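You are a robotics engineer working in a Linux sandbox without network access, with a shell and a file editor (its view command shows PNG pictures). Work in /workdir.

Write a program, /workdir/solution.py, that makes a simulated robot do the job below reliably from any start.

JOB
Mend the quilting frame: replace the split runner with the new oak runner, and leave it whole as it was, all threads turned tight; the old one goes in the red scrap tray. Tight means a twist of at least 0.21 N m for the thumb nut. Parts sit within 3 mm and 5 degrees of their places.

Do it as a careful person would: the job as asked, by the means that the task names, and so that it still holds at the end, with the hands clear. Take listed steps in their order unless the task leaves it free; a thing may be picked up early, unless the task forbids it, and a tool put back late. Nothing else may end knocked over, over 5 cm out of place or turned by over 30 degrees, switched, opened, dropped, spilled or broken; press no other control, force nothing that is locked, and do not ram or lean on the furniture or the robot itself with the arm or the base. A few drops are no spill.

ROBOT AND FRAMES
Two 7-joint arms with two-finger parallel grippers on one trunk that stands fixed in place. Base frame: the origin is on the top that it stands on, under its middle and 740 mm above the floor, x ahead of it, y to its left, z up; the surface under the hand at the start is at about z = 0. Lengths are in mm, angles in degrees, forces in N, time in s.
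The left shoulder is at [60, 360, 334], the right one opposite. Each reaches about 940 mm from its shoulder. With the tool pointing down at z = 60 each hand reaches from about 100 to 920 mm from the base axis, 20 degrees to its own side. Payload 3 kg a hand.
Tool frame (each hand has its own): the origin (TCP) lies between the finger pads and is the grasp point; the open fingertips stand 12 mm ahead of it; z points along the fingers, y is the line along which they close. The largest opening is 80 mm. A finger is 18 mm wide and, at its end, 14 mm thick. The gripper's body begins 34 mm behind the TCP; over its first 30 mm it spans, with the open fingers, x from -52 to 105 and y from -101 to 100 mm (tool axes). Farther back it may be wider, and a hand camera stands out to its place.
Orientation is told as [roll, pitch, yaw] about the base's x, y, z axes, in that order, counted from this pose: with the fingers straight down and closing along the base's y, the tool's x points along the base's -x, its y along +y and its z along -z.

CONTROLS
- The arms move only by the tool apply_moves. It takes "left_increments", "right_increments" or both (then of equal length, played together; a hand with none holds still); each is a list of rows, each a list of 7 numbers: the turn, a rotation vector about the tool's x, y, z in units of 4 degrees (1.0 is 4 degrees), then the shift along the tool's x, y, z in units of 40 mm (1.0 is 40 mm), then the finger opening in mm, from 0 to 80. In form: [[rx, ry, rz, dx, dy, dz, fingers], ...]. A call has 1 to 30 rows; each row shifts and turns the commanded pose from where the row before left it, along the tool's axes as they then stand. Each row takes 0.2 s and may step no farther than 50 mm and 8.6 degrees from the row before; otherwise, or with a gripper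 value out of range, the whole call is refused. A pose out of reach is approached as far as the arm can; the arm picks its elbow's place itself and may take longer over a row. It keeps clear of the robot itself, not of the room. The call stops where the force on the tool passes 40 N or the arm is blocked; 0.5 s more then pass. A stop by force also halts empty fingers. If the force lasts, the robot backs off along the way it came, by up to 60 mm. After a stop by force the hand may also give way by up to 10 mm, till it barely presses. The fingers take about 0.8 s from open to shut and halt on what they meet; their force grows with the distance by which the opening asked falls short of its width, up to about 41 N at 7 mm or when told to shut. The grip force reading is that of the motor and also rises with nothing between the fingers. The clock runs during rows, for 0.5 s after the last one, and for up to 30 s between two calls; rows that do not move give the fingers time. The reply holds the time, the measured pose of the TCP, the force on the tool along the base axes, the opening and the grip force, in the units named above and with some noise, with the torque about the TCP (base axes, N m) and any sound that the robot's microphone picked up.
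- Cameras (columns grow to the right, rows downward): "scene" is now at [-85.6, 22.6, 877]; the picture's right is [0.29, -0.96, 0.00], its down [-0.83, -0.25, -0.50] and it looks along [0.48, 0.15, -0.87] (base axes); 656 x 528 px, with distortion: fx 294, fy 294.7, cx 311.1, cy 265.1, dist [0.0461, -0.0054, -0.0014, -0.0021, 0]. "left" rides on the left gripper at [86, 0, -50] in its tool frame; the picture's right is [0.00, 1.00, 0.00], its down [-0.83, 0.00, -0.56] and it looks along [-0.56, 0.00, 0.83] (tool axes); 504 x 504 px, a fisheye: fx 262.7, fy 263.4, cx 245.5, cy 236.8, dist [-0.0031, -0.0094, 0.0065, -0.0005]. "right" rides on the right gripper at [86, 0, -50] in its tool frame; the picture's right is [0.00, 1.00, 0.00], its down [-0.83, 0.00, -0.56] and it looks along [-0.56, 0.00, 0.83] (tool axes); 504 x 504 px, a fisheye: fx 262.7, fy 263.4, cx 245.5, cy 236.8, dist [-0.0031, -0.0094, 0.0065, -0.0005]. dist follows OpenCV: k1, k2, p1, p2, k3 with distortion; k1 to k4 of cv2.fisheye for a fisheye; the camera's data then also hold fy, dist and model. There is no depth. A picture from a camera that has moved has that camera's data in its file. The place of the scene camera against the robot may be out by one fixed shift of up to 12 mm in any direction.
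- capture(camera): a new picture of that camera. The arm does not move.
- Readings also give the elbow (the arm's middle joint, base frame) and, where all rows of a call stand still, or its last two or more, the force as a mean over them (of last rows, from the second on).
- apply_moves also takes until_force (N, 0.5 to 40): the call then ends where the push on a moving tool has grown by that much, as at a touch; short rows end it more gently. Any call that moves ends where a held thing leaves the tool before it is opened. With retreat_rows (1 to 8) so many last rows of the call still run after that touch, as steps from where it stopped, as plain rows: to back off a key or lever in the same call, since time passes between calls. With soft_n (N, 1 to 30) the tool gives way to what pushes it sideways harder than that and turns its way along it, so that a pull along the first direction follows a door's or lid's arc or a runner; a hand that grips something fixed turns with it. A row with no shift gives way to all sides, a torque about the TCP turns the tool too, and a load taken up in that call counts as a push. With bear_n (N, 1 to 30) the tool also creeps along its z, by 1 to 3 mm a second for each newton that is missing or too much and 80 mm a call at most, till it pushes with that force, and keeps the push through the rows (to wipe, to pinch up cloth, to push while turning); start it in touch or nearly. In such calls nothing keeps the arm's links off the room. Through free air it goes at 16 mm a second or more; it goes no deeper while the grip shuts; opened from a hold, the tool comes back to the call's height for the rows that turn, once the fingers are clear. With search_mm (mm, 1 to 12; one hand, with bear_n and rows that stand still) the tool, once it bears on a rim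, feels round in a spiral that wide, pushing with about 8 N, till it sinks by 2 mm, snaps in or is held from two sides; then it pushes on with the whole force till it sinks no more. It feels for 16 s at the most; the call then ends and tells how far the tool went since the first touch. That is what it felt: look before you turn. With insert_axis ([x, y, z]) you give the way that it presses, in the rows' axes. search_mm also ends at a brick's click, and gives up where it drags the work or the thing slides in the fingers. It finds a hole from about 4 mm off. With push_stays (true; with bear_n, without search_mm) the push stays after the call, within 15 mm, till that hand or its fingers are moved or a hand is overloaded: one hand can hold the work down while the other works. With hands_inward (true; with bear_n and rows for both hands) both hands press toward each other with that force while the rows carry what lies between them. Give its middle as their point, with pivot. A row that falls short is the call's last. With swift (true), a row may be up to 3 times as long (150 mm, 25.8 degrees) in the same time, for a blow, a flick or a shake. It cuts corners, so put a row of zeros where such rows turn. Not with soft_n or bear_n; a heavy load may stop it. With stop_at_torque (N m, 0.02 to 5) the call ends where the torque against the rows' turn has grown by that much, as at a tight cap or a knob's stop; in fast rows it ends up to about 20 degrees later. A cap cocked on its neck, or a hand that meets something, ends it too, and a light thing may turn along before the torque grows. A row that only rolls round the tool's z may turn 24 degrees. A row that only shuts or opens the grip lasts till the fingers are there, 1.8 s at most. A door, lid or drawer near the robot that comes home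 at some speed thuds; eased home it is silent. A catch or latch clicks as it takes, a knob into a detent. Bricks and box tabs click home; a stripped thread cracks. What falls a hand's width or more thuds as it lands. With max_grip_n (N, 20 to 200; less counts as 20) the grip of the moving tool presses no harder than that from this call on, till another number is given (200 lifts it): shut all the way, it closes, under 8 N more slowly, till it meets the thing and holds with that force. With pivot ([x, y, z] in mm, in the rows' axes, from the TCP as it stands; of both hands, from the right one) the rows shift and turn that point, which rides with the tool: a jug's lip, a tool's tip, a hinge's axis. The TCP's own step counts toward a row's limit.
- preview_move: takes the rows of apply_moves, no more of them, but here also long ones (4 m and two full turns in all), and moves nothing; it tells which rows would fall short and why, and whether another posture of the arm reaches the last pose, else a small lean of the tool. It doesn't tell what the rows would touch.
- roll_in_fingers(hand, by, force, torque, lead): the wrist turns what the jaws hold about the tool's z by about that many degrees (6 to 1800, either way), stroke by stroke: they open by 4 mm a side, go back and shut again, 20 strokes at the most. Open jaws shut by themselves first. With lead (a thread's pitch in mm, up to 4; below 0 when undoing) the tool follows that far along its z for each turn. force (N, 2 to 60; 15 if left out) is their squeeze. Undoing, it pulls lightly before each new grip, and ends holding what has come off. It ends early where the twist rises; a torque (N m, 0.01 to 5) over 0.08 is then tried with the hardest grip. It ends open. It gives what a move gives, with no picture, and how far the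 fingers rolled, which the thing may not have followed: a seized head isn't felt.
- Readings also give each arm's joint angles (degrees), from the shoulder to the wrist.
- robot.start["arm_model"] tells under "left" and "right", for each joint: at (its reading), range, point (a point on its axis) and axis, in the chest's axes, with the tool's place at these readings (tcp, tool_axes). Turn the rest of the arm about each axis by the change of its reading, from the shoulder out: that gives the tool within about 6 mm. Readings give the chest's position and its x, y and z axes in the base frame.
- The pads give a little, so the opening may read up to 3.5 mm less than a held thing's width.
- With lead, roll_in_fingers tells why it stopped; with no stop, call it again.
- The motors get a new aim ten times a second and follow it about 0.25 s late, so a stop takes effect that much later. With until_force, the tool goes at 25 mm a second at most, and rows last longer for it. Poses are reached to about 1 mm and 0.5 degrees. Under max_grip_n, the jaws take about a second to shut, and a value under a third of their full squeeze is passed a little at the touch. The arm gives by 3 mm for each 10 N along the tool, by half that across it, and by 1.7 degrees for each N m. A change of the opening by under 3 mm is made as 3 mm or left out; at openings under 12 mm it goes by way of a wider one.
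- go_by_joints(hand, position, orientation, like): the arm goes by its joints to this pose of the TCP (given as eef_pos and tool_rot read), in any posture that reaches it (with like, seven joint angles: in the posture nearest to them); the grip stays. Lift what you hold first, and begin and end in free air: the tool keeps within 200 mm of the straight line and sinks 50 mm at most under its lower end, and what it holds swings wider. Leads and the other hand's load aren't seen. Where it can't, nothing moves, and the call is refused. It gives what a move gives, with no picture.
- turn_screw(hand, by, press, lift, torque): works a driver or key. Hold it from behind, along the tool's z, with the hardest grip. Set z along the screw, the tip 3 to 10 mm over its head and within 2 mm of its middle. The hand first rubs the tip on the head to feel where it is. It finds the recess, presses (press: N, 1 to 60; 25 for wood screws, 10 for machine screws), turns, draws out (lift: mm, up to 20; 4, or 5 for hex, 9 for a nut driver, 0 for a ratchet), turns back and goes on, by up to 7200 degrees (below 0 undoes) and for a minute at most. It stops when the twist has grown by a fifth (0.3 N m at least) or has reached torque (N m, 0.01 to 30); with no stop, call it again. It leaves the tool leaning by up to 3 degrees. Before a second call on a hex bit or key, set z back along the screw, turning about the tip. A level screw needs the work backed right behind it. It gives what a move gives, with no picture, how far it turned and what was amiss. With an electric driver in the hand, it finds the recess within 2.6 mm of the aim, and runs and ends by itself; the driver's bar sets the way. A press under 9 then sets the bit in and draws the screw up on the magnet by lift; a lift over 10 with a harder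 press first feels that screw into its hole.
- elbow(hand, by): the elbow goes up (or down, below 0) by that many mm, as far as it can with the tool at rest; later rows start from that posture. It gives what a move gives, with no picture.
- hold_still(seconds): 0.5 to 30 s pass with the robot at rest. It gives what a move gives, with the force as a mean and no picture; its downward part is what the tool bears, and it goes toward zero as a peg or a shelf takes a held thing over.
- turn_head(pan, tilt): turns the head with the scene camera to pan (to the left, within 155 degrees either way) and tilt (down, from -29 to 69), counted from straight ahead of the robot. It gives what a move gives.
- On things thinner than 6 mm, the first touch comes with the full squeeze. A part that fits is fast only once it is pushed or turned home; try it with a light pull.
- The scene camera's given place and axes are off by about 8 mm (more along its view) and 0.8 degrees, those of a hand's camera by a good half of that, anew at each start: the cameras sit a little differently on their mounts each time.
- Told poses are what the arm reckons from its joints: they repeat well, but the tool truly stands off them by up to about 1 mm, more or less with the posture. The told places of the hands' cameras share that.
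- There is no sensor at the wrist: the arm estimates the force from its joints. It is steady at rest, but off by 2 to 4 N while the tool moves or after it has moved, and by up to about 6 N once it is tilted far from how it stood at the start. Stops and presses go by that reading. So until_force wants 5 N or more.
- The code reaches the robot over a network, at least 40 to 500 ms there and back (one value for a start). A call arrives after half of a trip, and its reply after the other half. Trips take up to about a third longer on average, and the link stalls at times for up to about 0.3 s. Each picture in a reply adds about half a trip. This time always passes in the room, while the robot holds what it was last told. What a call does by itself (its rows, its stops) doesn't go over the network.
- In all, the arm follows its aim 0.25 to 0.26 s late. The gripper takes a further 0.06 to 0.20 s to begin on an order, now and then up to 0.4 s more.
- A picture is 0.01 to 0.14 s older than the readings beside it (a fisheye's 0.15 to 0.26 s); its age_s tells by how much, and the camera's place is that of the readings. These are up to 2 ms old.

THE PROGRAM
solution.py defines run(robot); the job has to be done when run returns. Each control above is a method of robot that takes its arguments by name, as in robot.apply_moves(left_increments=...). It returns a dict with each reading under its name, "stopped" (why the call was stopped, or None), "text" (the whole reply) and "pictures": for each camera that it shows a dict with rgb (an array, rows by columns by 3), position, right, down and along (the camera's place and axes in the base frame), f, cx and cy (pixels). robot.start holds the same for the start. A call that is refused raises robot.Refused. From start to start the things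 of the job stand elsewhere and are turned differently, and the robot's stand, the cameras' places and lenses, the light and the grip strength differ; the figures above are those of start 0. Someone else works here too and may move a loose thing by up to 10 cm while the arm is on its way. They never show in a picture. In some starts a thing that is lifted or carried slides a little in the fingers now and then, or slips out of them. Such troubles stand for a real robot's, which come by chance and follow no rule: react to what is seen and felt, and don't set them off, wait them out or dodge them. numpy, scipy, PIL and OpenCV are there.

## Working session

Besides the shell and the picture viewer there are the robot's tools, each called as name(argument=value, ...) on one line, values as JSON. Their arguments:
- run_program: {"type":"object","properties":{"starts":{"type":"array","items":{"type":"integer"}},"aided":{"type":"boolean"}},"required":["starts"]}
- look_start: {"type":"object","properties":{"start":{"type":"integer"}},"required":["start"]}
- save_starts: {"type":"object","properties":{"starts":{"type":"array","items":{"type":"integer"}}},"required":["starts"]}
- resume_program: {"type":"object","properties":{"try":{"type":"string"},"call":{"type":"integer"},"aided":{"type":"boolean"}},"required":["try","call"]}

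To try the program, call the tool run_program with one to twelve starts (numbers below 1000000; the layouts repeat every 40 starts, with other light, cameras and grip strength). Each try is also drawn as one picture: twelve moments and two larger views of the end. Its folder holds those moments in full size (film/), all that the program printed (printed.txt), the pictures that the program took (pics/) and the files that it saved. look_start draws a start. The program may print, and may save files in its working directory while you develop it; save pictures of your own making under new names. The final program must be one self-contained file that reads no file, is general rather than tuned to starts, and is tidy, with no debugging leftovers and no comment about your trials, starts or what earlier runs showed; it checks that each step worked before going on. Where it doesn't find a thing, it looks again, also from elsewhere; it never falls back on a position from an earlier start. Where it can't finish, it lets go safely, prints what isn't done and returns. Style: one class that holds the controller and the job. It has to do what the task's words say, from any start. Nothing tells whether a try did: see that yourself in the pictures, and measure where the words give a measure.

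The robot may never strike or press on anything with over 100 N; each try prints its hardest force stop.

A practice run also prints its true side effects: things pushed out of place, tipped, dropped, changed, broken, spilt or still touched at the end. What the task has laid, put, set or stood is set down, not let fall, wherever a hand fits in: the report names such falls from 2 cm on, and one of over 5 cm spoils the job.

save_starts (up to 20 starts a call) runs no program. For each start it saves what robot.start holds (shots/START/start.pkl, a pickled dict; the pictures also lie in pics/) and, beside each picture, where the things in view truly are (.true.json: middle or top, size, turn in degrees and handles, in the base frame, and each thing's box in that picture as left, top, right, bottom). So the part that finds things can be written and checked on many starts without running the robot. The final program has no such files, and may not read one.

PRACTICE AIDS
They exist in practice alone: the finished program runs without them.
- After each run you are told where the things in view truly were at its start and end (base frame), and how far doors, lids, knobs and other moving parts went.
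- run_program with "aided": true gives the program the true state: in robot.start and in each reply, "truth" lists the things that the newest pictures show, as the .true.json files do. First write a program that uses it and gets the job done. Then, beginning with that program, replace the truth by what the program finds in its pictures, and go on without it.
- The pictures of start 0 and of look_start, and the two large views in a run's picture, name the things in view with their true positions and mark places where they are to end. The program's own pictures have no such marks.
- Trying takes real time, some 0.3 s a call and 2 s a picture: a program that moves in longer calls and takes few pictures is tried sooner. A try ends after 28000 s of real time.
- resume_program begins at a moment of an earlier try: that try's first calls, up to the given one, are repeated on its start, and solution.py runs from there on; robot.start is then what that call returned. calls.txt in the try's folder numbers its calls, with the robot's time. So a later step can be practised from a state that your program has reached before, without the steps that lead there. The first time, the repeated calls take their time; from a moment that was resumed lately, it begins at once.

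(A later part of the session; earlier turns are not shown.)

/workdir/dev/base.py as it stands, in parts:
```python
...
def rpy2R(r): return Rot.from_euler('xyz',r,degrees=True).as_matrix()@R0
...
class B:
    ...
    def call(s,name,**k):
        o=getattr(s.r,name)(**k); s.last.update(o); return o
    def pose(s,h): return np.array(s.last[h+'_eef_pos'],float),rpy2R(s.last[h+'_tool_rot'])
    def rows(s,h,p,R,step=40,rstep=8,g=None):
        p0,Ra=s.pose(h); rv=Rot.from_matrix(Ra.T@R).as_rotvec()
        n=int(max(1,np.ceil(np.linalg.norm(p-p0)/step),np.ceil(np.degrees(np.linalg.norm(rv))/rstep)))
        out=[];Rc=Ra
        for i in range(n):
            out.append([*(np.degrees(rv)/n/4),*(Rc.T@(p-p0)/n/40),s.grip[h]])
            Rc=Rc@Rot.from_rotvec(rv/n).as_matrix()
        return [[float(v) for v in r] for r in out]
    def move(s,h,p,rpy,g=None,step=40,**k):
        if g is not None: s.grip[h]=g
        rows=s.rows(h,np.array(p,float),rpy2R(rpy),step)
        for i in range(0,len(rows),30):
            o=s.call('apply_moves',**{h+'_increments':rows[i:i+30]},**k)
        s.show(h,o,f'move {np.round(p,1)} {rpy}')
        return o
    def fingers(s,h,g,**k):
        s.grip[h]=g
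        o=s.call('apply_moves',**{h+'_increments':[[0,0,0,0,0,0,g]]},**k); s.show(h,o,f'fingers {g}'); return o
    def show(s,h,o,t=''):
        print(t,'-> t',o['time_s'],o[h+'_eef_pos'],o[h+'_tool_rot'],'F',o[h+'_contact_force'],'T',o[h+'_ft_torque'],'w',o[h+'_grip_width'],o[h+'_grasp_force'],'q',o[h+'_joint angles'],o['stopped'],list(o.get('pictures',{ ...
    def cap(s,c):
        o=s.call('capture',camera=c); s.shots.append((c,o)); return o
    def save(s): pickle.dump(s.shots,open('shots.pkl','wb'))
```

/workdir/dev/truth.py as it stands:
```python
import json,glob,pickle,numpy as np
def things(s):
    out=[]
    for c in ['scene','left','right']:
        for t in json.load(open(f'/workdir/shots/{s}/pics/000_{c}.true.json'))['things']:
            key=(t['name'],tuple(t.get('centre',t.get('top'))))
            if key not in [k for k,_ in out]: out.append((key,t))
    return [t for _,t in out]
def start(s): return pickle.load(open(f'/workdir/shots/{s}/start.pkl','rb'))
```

```bash
cd /workdir; ls runs/004_start2 runs/004_start2/pics; grep -v -E "^(left_|chest|head|right_elbow)" runs/004_start2/printed.txt | cut -c1-330 | head -120; cat runs/004_start2/calls.txt
```

```text
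runs/004_start2:
calls.txt
film
film.png
pics
printed.txt
shots.pkl
solution.py

runs/004_start2/pics:
000_left.json
000_left.png
000_right.json
000_right.png
000_scene.json
000_scene.png
002_right.json
002_right.png
004_right.json
004_right.png
006_right.json
006_right.png
009_right.json
009_right.png
012_right.json
012_right.png
014_right.json
014_right.png
017_right.json
017_right.png
020_right.json
020_right.png
023_right.json
023_right.png
025_right.json
025_right.png
027_right.json
027_right.png
029_right.json
029_right.png
031_right.json
031_right.png
033_right.json
033_right.png
[array([ 206., -125.,   90.]), array([233.,  29.,  90.]), array([ 452., -168.,   90.]), array([479., -15.,  90.])]
move [400 -70 260] [0, 0, 0] -> t 2.1 [399.4, -70.0, 259.4] [-0.1, 0.1, 0.0] F [-0.8, -1.5, 0.7] T [-0.09, -0.1, -0.01] w 80.0 0.0 q [16.2, -12.7, 24.2, 143.2, 6.9, 48.8, 35.3] None []
time_s: 2.1
right_eef_pos: [399.4, -70.0, 259.4]
right_tool_rot: [-0.1, 0.1, 0.0]
right_contact_force: [-0.8, -1.5, 0.7]
right_ft_torque: [-0.09, -0.1, -0.01]
right_grip_width: 80.0
right_grasp_force: 0.0
right_joint angles: [16.2, -12.7, 24.2, 143.2, 6.9, 48.8, 35.3]
right joints allow a turn about the tool's z of: [120.0, -250.0]
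['stopped', 'text', 'time_s', 'left_eef_pos', 'left_tool_rot', 'left_contact_force', 'left_ft_torque', 'left_grip_width', 'left_grasp_force', 'left_joint angles', 'left_elbow', 'right_eef_pos', 'right_tool_rot', 'right_contact_force', 'right_ft_torque', 'right_grip_width', 'right_grasp_force', 'right_joint angles', 'right_elbow'
taken
move [420 -70 180] [0, 0, 0] -> t 3.5 [420.5, -70.4, 180.2] [0.0, 0.2, 0.0] F [0.1, 0.5, -0.6] T [-0.1, -0.12, 0.05] w 80.0 0.1 q [14.2, 0.1, 24.6, 144.0, 0.1, 36.1, 38.7] None []
move [ 482. -168.  150.] [0, 0, 0] -> t 4.8 [482.5, -168.0, 150.6] [0.2, -0.2, 0.1] F [0.0, 1.0, -0.7] T [-0.35, 0.07, 0.07] w 80.0 0.2 q [6.9, 4.5, 17.2, 144.5, -2.5, 31.0, 26.1] None []
move [ 452. -168.  120.] [0, 0, 0] -> t 5.9 [451.3, -167.4, 119.6] [0.0, -0.4, 0.0] F [0.5, 0.5, 0.4] T [-0.23, 0.05, 0.13] w 80.0 0.0 q [8.1, 5.7, 17.5, 149.9, -4.5, 24.4, 29.5] None []
move [ 452. -168.  120.] [0, 0, 0] -> t 7.3 [452.5, -168.3, 119.8] [0.1, 0.2, 0.1] F [-0.2, 0.3, -0.3] T [-0.23, -0.06, 0.13] w 45.0 0.1 q [7.8, 5.9, 17.5, 149.5, -3.8, 25.1, 28.6] None []
move [ 452. -168.   96.] [0, 0, 0] -> t 8.1 [452.2, -167.4, 96.4] [0.1, 0.2, 0.1] F [-0.1, -1.0, 1.2] T [-0.15, -0.13, 0.06] w 45.0 0.0 q [8.5, 10.0, 16.2, 149.2, -7.3, 21.5, 31.2] None []
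fingers 0 -> t 9.9 [451.3, -167.5, 96.3] [0.0, 0.2, 0.2] F [-0.2, -1.1, -1.3] T [-0.18, -0.05, 0.15] w 26.9 36.8 q [8.6, 9.9, 16.2, 149.3, -7.4, 21.5, 31.3] None []
time_s: 83.5
right_eef_pos: [449.4, -170.5, 101.7]
right_tool_rot: [0.5, 0.3, -98.5]
right_contact_force: [1.2, 0.0, -0.5]
right_mean force: [1.16, 0.02, -0.33]
right_ft_torque: [-0.17, 0.09, 0.02]
right_grip_width: 41.7
right_grasp_force: 0.1
right_joint angles: [-39.9, 18.5, 59.6, 148.3, -37.8, 26.5, -208.5]
fingers rolled: -981.0
strokes: 7
time_s: 157.4
right_eef_pos: [448.3, -171.8, 105.5]
right_tool_rot: [-0.4, 0.4, -97.6]
right_contact_force: [0.1, 0.3, -1.0]
right_mean force: [0.07, 0.23, -1.02]
right_ft_torque: [-0.1, -0.06, 0.06]
right_grip_width: 41.7
right_grasp_force: 0.1
right_joint angles: [-44.6, 20.0, 64.0, 148.2, -38.7, 28.5, -209.2]
fingers rolled: -900.0
strokes: 6
time_s: 188.9
right_eef_pos: [447.5, -174.3, 111.5]
right_tool_rot: [-0.1, 0.1, -97.3]
right_contact_force: [-1.5, -0.7, -1.6]
right_ft_torque: [-0.07, -0.17, 0.12]
right_grip_width: 26.6
right_grasp_force: 29.0
right_joint angles: [-51.6, 23.2, 70.3, 148.0, -44.4, 31.8, -205.8]
fingers rolled: -360.0
strokes: 3
stopped: it has come off its thread and is still held
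move [ 447.5 -174.3  136.5] [ -0.1   0.1 -97.3] -> t 189.9 [447.3, -174.2, 137.7] [0.0, 0.1, -97.2] F [0.6, -0.7, -2.9] T [0.01, 0.03, -0.13] w 26.6 36.7 q [-62.7, 25.6, 82.5, 148.0, -44.8, 37.3, -205.5] None []
move [ 447.5 -174.3  136.5] [0, 0, 0] -> t 191.7 [448.2, -175.0, 136.7] [-0.2, 0.2, -74.6] F [-1.1, 0.0, -1.0] T [-0.3, -0.17, -0.07] w 26.6 36.3 q [-66.6, 82.4, 90.4, 143.5, -84.9, 84.1, -208.7] None []
move [ 497.5 -174.3  131.5] [0, 0, 0] -> t 192.6 [448.2, -174.6, 136.2] [-0.2, 0.2, -74.1] F [-0.9, -0.3, -1.2] T [-0.16, -0.19, 0.08] w 26.6 36.6 q [-66.2, 93.7, 92.0, 143.3, -90.3, 94.1, -208.8] None []
move [ 640 -100  100] [0, 0, 0] -> t 193.6 [448.2, -174.5, 136.2] [-0.2, 0.2, -74.1] F [-1.0, -0.2, -1.2] T [-0.18, -0.19, 0.08] w 26.6 36.8 q [-66.2, 93.7, 92.0, 143.3, -90.3, 94.1, -208.8] None []
move [660   0 140] [0, 0, 0] -> t 194.5 [449.2, -174.6, 136.3] [-0.2, 0.2, -74.1] F [-0.8, -0.4, -0.7] T [-0.15, -0.18, -0.02] w 26.6 36.7 q [-66.0, 96.5, 92.4, 143.1, -91.7, 96.6, -209.0] None []
1 2.1 s apply_moves
2 2.2 s capture
3 3.5 s apply_moves
4 3.5 s capture
5 4.8 s apply_moves
6 4.8 s capture
7 5.9 s apply_moves
8 6.0 s capture
9 7.3 s apply_moves
10 8.1 s apply_moves
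11 8.2 s capture
12 9.9 s apply_moves
13 10.0 s capture
14 83.5 s roll_in_fingers
15 83.6 s capture
16 157.4 s roll_in_fingers
17 157.5 s capture
18 188.9 s roll_in_fingers
19 189.0 s capture
20 189.9 s apply_moves
21 190.0 s capture
22 191.7 s apply_moves
23 191.7 s capture
24 192.6 s apply_moves
25 192.7 s capture
26 193.6 s apply_moves
27 193.6 s capture
28 194.5 s apply_moves
29 194.6 s capture
```

View /workdir/runs/004_start2/film.png

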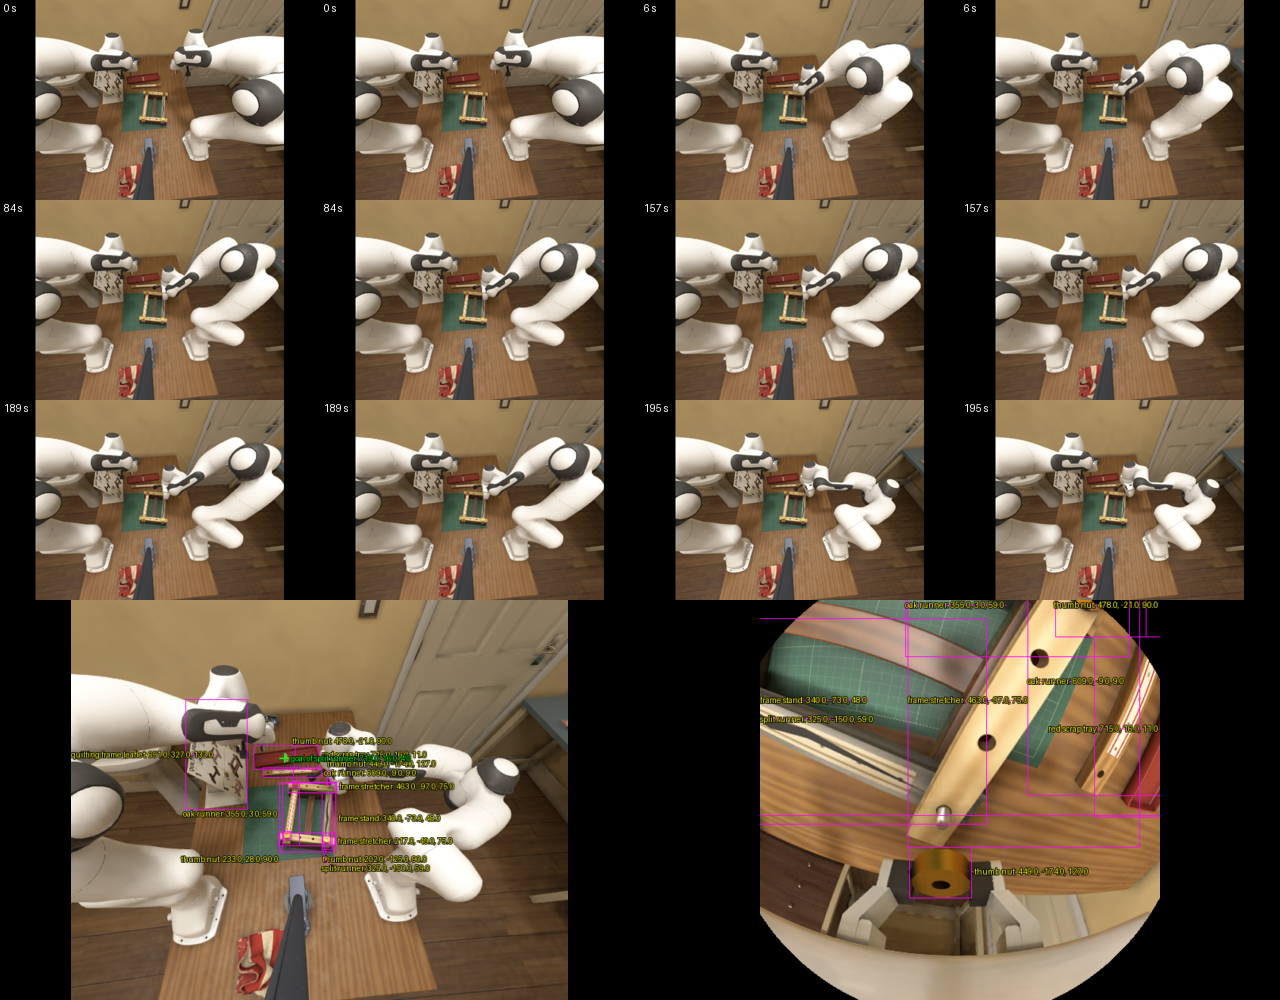

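```bash
cd /workdir/dev; cat > mont.py <<'E'
import sys,cv2,numpy as np
def mont(ims,out,cols=3,scale=1):
    h=max(i.shape[0] for i in ims); w=max(i.shape[1] for i in ims)
    ims=[cv2.copyMakeBorder(i,0,h-i.shape[0],0,w-i.shape[1],cv2.BORDER_CONSTANT) for i in ims]
    while len(ims)%cols: ims.append(np.zeros_like(ims[0]))
    m=np.vstack([np.hstack(ims[i:i+cols]) for i in range(0,len(ims),cols)])
    if scale!=1: m=cv2.resize(m,None,fx=scale,fy=scale,interpolation=cv2.INTER_CUBIC if scale>1 else cv2.INTER_AREA)
    cv2.imwrite(out,m)
if __name__=='__main__':
    mont([cv2.imread(f) for f in sys.argv[4:]],sys.argv[1],int(sys.argv[2]),float(sys.argv[3]))
E
P=../runs/004_start2/pics; python3 mont.py m.png 3 1.25 $P/002_right.png $P/004_right.png $P/006_right.png $P/014_right.png $P/023_right.png $P/025_right.png
```

```text
(no output)
```

View /workdir/dev/m.png

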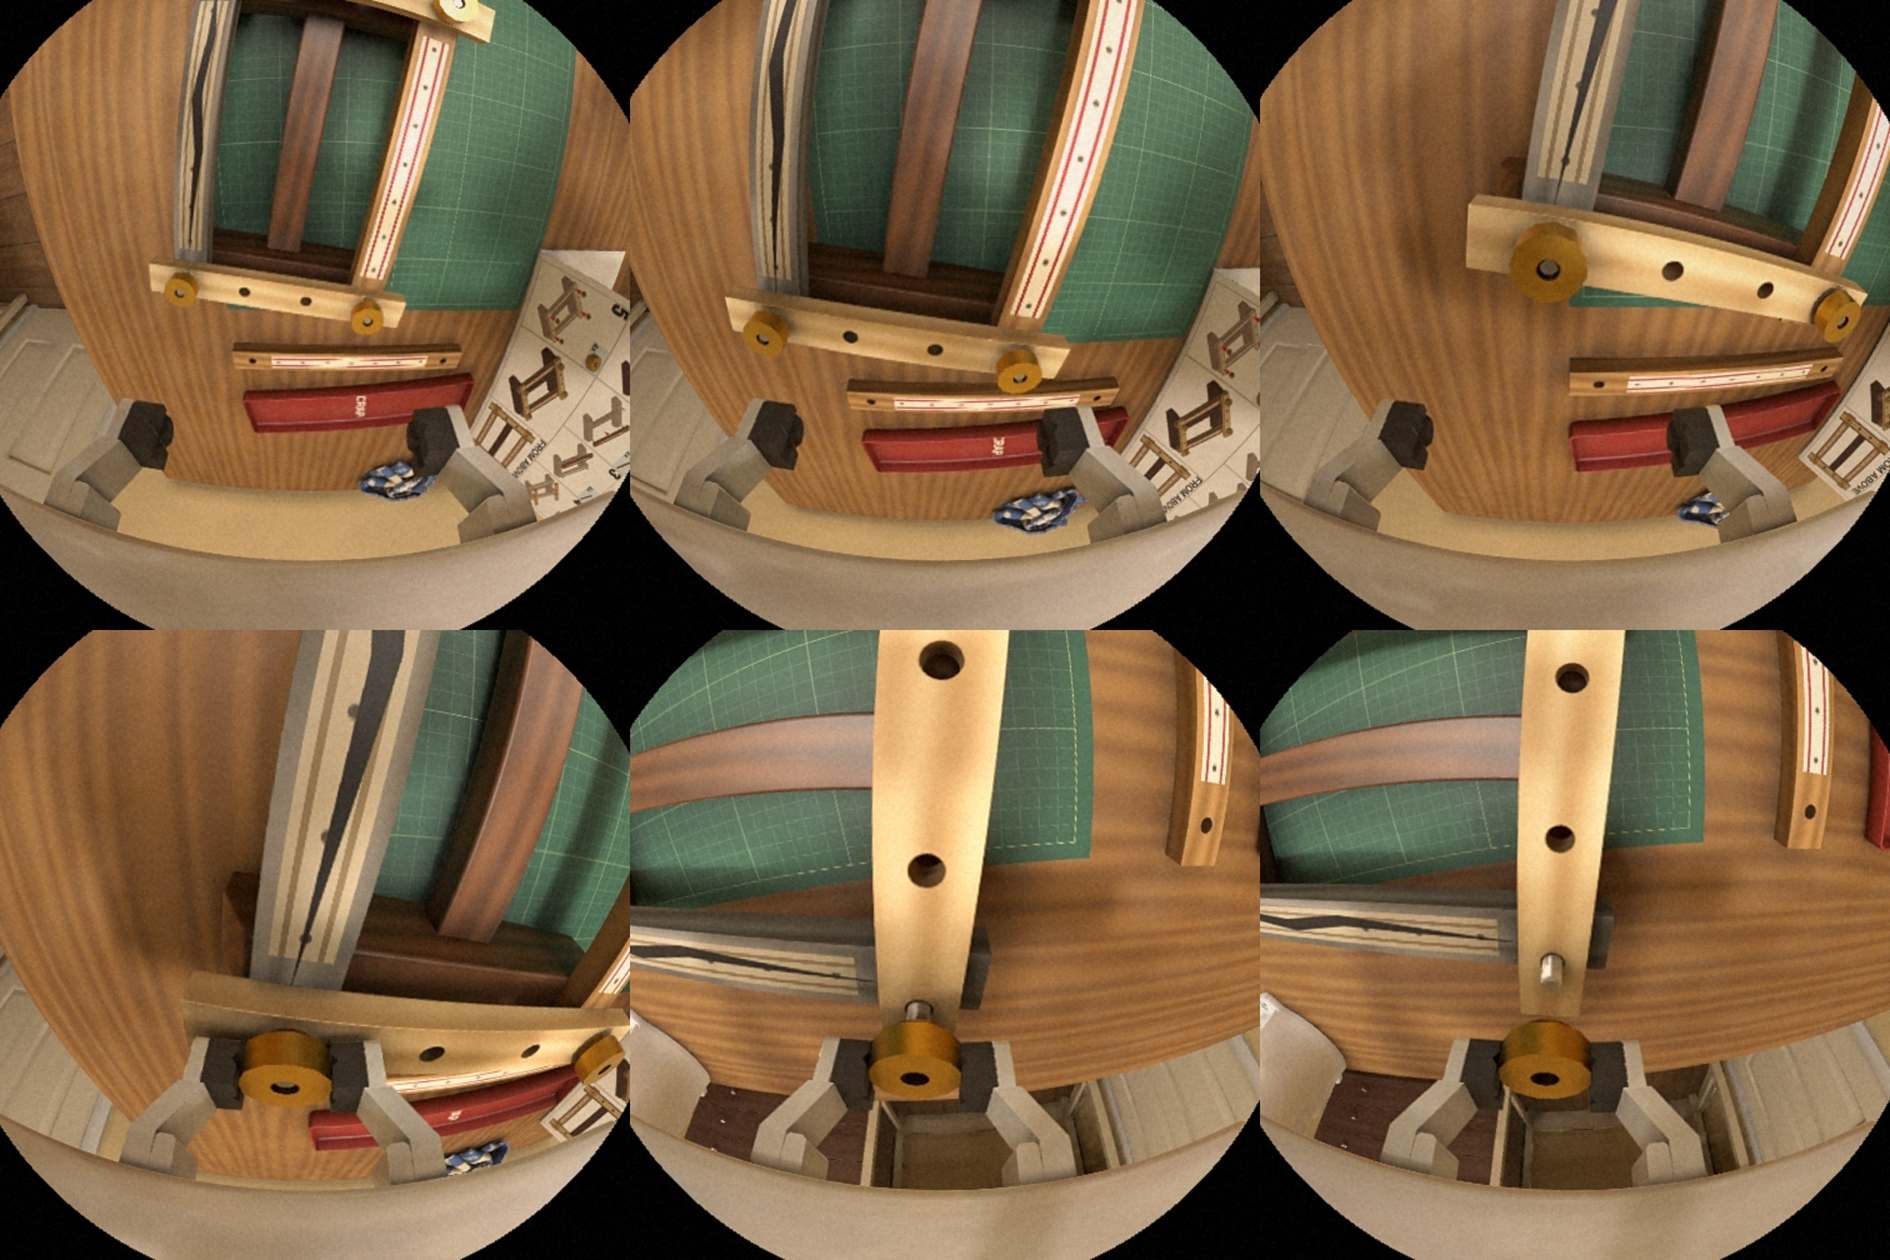

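```bash
cd /workdir/dev; ls -l --time-style=full-iso ../runs/004_start2 ../runs/004_start2/pics/002_right.png ../solution.py base.py | cut -c30-; cat > cam.py <<'E'
import numpy as np, cv2
def proj(c,P):
    A=np.array([c['right'],c['down'],c['along']]); q=(np.asarray(P,float)-c['position'])@A.T
    x,y,z=q[...,0],q[...,1],q[...,2]; k=c['dist']
    if c['model']=='fisheye':
        r=np.hypot(x,y)+1e-9; t=np.arctan2(r,z); t2=t*t
        s=t*(1+t2*(k[0]+t2*(k[1]+t2*(k[2]+t2*k[3]))))/r; u,v=x*s,y*s
    else:
        z=np.maximum(z,1e-3); a,b=x/z,y/z; r2=a*a+b*b; d=1+r2*(k[0]+r2*(k[1]+r2*k[4]))
        u=a*d+2*k[2]*a*b+k[3]*(r2+2*a*a); v=b*d+k[2]*(r2+2*b*b)+2*k[3]*a*b
    return np.stack([c['f']*u+c['cx'],c['fy']*v+c['cy']],-1)
def top(c,x0,x1,y0,y1,z,res):
    X,Y=np.meshgrid(np.arange(x1,x0,-res),np.arange(y1,y0,-res),indexing='ij')
    uv=proj(c,np.stack([X,Y,np.full_like(X,z,dtype=float)],-1)).astype(np.float32)
    return cv2.remap(c['rgb'],uv[...,0],uv[...,1],cv2.INTER_CUBIC)
E
python3 -c "
from truth import *; from cam import *; from mont import mont
ims=[]
for s in range(40):
    im=np.ascontiguousarray(top(start(s)['pictures']['scene'],-100,900,-450,750,0,4.0)[:,:,::-1])
    cv2.putText(im,str(s),(3,18),0,0.7,(255,255,0),2); ims.append(im)
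mont(ims,'m.png',7)
P='../runs/004_start2/pics/'
mont([cv2.imread(P+'025_right.png')[240:420,140:320],cv2.imread(P+'006_right.png')[130:310,140:320],cv2.imread(P+'012_right.png')[260:440,140:320]],'m2.png',3,3.6)
"
```

```text
04 1970-01-01 00:00:00.000000000 +0000 ../runs/004_start2/pics/002_right.png
65 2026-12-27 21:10:39.827022752 +0000 ../solution.py
76 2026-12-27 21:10:39.818930382 +0000 base.py



 587 1970-01-01 00:00:00.000000000 +0000 calls.txt
4096 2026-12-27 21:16:58.650913369 +0000 film
1017 1970-01-01 00:00:00.000000000 +0000 film.png
4096 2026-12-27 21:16:38.667409935 +0000 pics
6112 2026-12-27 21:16:37.999941866 +0000 printed.txt
1847 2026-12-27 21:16:38.694914265 +0000 shots.pkl
2965 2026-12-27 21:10:49.259461463 +0000 solution.py
```

View /workdir/dev/m.png

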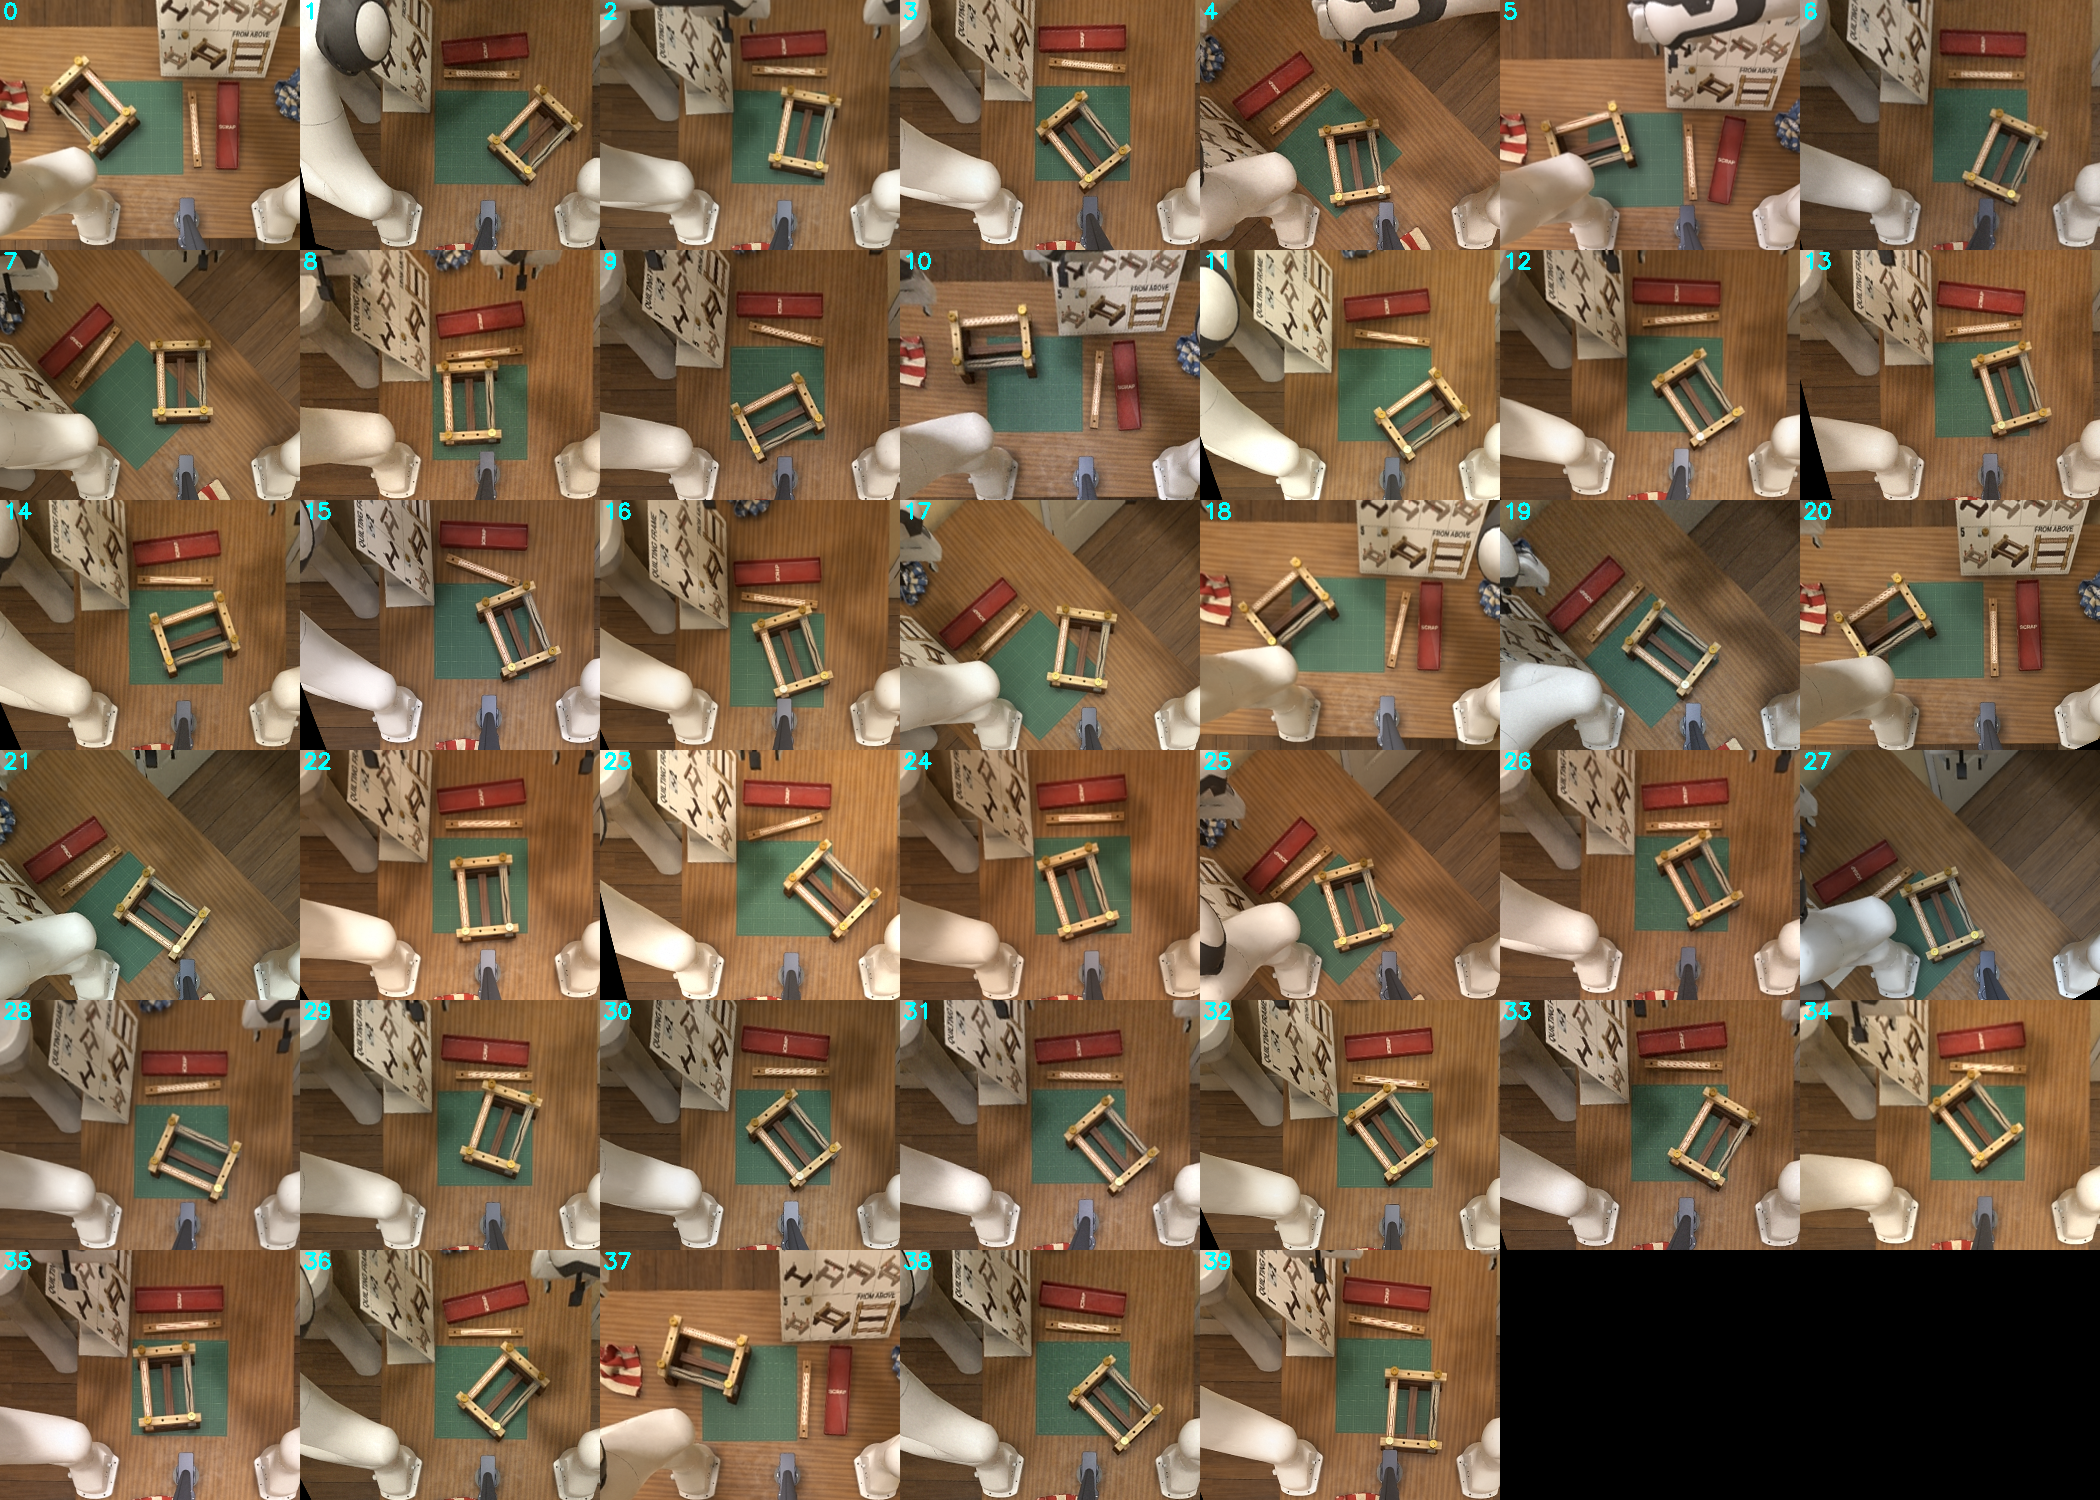

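View /workdir/dev/m2.png

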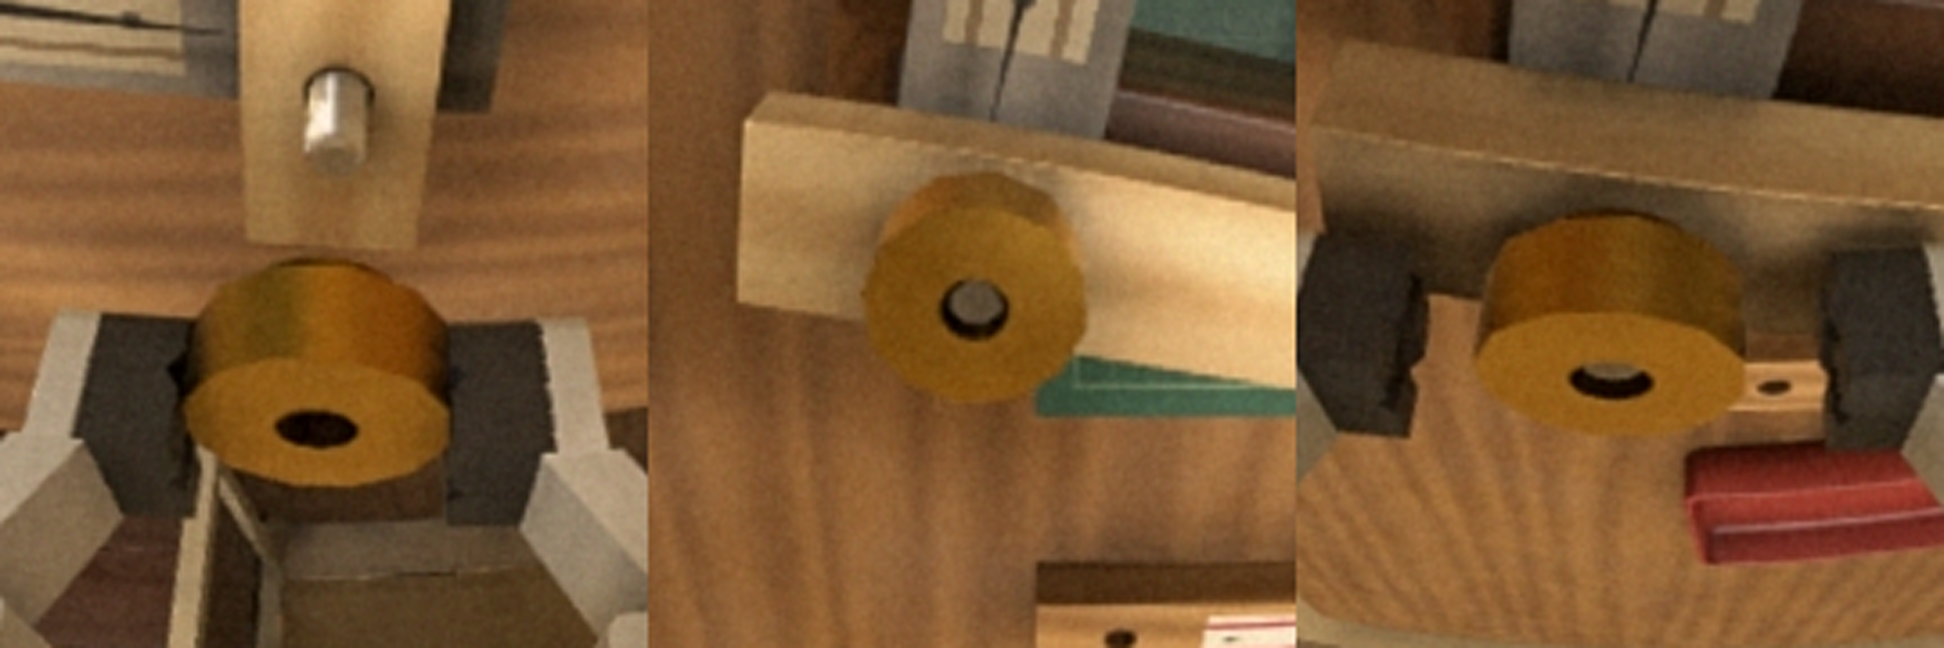

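```bash
cd /workdir; cat dev/base.py > solution.py; cat >> solution.py <<'E'
def run(robot):
    b=B(robot); h='right'
    T=robot.start['truth']
    T=T['things'] if isinstance(T,dict) else T
    nuts=[np.array(t['centre']) for t in T if t['name']=='thumb nut']
    print(nuts)
    def prev(h,p,yaws):
        p0,Ra=b.pose(h); rows=[]; Rc=Ra; pc=p0
        for y in yaws:
            R=rpy2R([0,0,y]); rv=np.degrees(Rot.from_matrix(Rc.T@R).as_rotvec())
            rows.append([float(v) for v in [*(rv/4),*(Rc.T@(np.array(p)-pc)/40),40]]); Rc=R; pc=np.array(p)
        try:
            o=robot.preview_move(**{h+'_increments':rows}); print('PREV',h,p,list(yaws),'\n',o['text'],[k for k in o])
        except robot.Refused as e: print('refused',e)
    b.move(h,[400,-70,260],[0,0,0]); b.cap(h)
    b.move(h,[330,-0,300],[0,30,0]); b.cap(h)
    b.move(h,[300,-0,200],[0,0,0])
    for p in ([107,0,96],[130,0,96],[160,0,96],[100,100,96],[100,-150,96],[300,-300,96],[250,-300,96]):
        prev(h,p,range(0,200,15)); prev(h,p,range(0,-120,-15))
    prev(h,[209,458,96],[60])
    for p in ([209,458,96],[245,438,96],[282,332,96],[330,360,96],[325,419,14]):
        prev('left',p,range(0,-200,-15)); prev('left',p,range(0,120,15))
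    b.move(h,[400,-100,200],[0,0,0])
    for i in range(3):
        o=b.call('apply_moves',right_increments=[[0,0,0,0,0,0,80]]); b.show(h,o,'still')
    for d in (.3,.3,.3,.3,-.3,-.3,-.3,-.3,1,1,-1,-1):
        o=b.call('apply_moves',right_increments=[[0,0,0,d/40,0,0,80]]); b.show(h,o,f'dx {d}')
    for d in (.3,.3,.3,.3,-.3,-.3,-.3,-.3):
        o=b.call('apply_moves',right_increments=[[0,0,0,0,d/40,0,80]]); b.show(h,o,f'dy {d}')
    for d in (.1,.1,.1,-.1,-.1,-.1):
        o=b.call('apply_moves',right_increments=[[0,0,d/4,0,0,0,80]]); b.show(h,o,f'rz {d}')
    n=min(nuts,key=lambda p:np.hypot(p[0]-450,p[1]-0))
    b.move(h,n+[0,0,60],[0,0,-30],g=38); b.cap(h)
    b.move(h,n+[0,0,6],[0,0,-30]); b.move(h,n+[0,0,6],[0,0,-30]); b.cap(h)
    for i in range(4):
        b.fingers(h,0,max_grip_n=200 if i==0 else 20)
        o=b.call('apply_moves',right_increments=[[0,0,-6,0,0,0,0]]*10); b.show(h,o,'stroke')
        b.fingers(h,38)
        o=b.call('apply_moves',right_increments=[[0,0,6,0,0,0,38]]*10); b.show(h,o,'back')
        b.cap(h)
    for i in range(3):
        o=b.call('apply_moves',right_increments=[[0,0,0,0,0,0,24]]*3+[[0,0,-6,0,0,0,24]]*10+[[0,0,0,0,0,0,24]]+[[0,0,0,0,0,0,38]]*2+[[0,0,6,0,0,-1.33/400,38]]*10,swift=True); b.show(h,o,'cycle')
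        b.cap(h)
    b.save()
E
```

```text
(no output)
```

run_program(starts=[39], aided=true)

```text
start 39: the program ran to its end; ended at 88 s after 91 calls; force stops 0; side effects: none; picture: runs/005_start39/film.png
truly, at the start (base frame, mm): frame stand middle [228.0, -83.0, 48.0], turned -3.0 degrees; oak runner middle [232.0, -5.0, 59.0], turned -3.0 degrees; oak runner middle [586.0, 20.0, 9.0], turned 81.0 degrees; frame stretcher middle [103.0, -76.0, 75.0], turned 87.0 degrees; frame stretcher middle [353.0, -90.0, 75.0], turned 87.0 degrees; thumb nut middle [99.0, -154.0, 90.0], turned -3.0 degrees; thumb nut middle [108.0, 2.0, 90.0], turned -3.0 degrees; thumb nut middle [348.0, -168.0, 90.0], turned -3.0 degrees; thumb nut middle [357.0, -12.0, 90.0], turned -3.0 degrees; split runner middle [224.0, -161.0, 59.0], turned -3.0 degrees; scrap tray top [705.0, 21.0, 4.0], turned -6.0 degrees; quilting frame leaflet middle [674.0, 324.0, 133.0], turned 0.0 degrees; red scrap tray middle [705.0, 21.0, 11.0], turned -6.0 degrees
truly, at the end (base frame, mm): frame stand middle [227.0, -84.0, 48.0], turned -3.0 degrees; oak runner middle [231.0, -6.0, 59.0], turned -3.0 degrees; oak runner middle [586.0, 20.0, 9.0], turned 81.0 degrees; frame stretcher middle [103.0, -78.0, 75.0], turned 87.0 degrees; frame stretcher middle [352.0, -90.0, 75.0], turned 87.0 degrees; thumb nut middle [99.0, -156.0, 90.0], turned -3.0 degrees; thumb nut middle [106.0, 0.0, 90.0], turned -3.0 degrees; thumb nut middle [348.0, -168.0, 90.0], turned -3.0 degrees; thumb nut middle [356.0, -12.0, 96.0], turned -134.0 degrees; split runner middle [224.0, -162.0, 59.0], turned -3.0 degrees; scrap tray top [705.0, 21.0, 4.0], turned -6.0 degrees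; quilting frame leaflet middle [674.0, 324.0, 133.0], turned 0.0 degrees; red scrap tray middle [705.0, 21.0, 11.0], turned -6.0 degrees
ingers 0 -> t 44.1 [357.1, -12.8, 96.2] [0.2, 0.0, -30.3] F [0.6, 0.9, 1.1] T [-0.14, -0.13, 0.05] w 27.1 18.7 q [21.9, 13.3, 25.2, 145.4, -14.4, 23.0, 90.1] None []
stroke -> t 46.7 [356.8, -12.4, 96.7] [0.1, -0.1, -150.0] F [-1.2, -2.4, 2.7] T [0.05, -0.07, -0.05] w 27.1 19.1 q [-21.6, 31.9, 64.8, 141.4, -53.6, 36.6, -123.3] None []
fingers 38 -> t 47.7 [356.8, -12.4, 96.7] [0.1, -0.1, -150.0] F [0.3, 1.2, 2.2] T [-0.07, 0.01, -0.04] w 38.0 0.1 q [-21.6, 31.9, 64.7, 141.4, -53.5, 36.5, -123.3] None []
back -> t 50.3 [357.6, -12.2, 96.9] [0.3, -0.1, -30.7] F [-0.4, 0.1, 2.3] T [-0.08, -0.09, -0.07] w 38.0 0.1 q [22.4, 13.2, 24.8, 145.3, -14.3, 23.0, 90.4] None []
fingers 0 -> t 52.0 [357.1, -12.0, 96.6] [0.3, -0.1, -30.3] F [0.1, -0.2, 1.9] T [-0.01, -0.06, 0.09] w 27.1 18.7 q [22.4, 13.2, 24.8, 145.3, -14.4, 23.0, 90.2] None []
stroke -> t 54.6 [356.8, -12.2, 97.0] [0.1, 0.3, -149.7] F [0.1, -1.6, 0.7] T [0.2, -0.25, 0.11] w 26.7 18.3 q [-21.6, 31.6, 64.7, 141.6, -53.8, 36.2, -123.2] None []
fingers 38 -> t 55.6 [357.8, -12.2, 97.0] [0.1, 0.3, -150.3] F [1.0, -1.2, 0.7] T [0.05, -0.07, 0.02] w 38.0 0.0 q [-21.4, 31.6, 64.5, 141.5, -53.6, 36.2, -122.9] None []
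back -> t 58.2 [357.6, -12.2, 97.0] [0.2, 0.2, -31.0] F [0.4, 0.2, 0.3] T [-0.03, 0.02, 0.13] w 38.0 0.2 q [22.3, 13.2, 24.8, 145.3, -13.5, 23.1, 90.0] None []
fingers 0 -> t 59.9 [357.3, -12.4, 96.8] [0.1, 0.2, -30.1] F [0.2, -1.1, 0.7] T [0.15, -0.11, 0.1] w 27.1 19.0 q [22.2, 13.2, 25.0, 145.3, -13.7, 23.2, 89.2] None []
stroke -> t 62.5 [356.4, -13.3, 97.2] [0.2, 0.0, -150.0] F [-4.1, -3.5, 3.2] T [-0.03, -0.04, -0.05] w 26.7 18.8 q [-21.6, 31.4, 64.7, 141.7, -53.2, 36.3, -123.4] None []
fingers 38 -> t 63.9 [356.4, -13.3, 97.2] [0.1, 0.1, -149.8] F [-0.3, 0.0, 0.1] T [-0.06, -0.07, -0.04] w 38.0 0.1 q [-21.6, 31.4, 64.7, 141.7, -53.2, 36.2, -123.6] None []
back -> t 66.5 [357.5, -12.2, 96.8] [0.2, 0.2, -30.4] F [0.3, 0.5, 0.2] T [-0.08, -0.06, -0.07] w 38.0 0.1 q [21.2, 13.3, 25.9, 145.3, -14.1, 23.2, 89.9] None []
cycle -> t 73.6 [357.5, -12.3, 97.1] [0.2, 0.2, -30.5] F [-1.1, -0.8, 0.0] T [0.02, -0.12, 0.08] w 38.0 0.1 q [24.2, 12.9, 23.2, 145.4, -12.5, 23.0, 88.8] None []
cycle -> t 80.7 [357.0, -12.5, 98.7] [0.1, 0.1, -30.8] F [0.5, -1.1, 1.5] T [0.21, 0.05, 0.01] w 38.0 0.0 q [22.4, 12.8, 24.9, 145.4, -13.4, 23.5, 89.9] None []
cycle -> t 87.6 [357.1, -12.6, 99.5] [0.1, 0.1, -30.7] F [-0.8, -0.1, 2.6] T [-0.1, -0.03, -0.01] w 38.0 0.1 q [24.1, 12.5, 23.3, 145.4, -12.1, 23.5, 88.8] None []
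```

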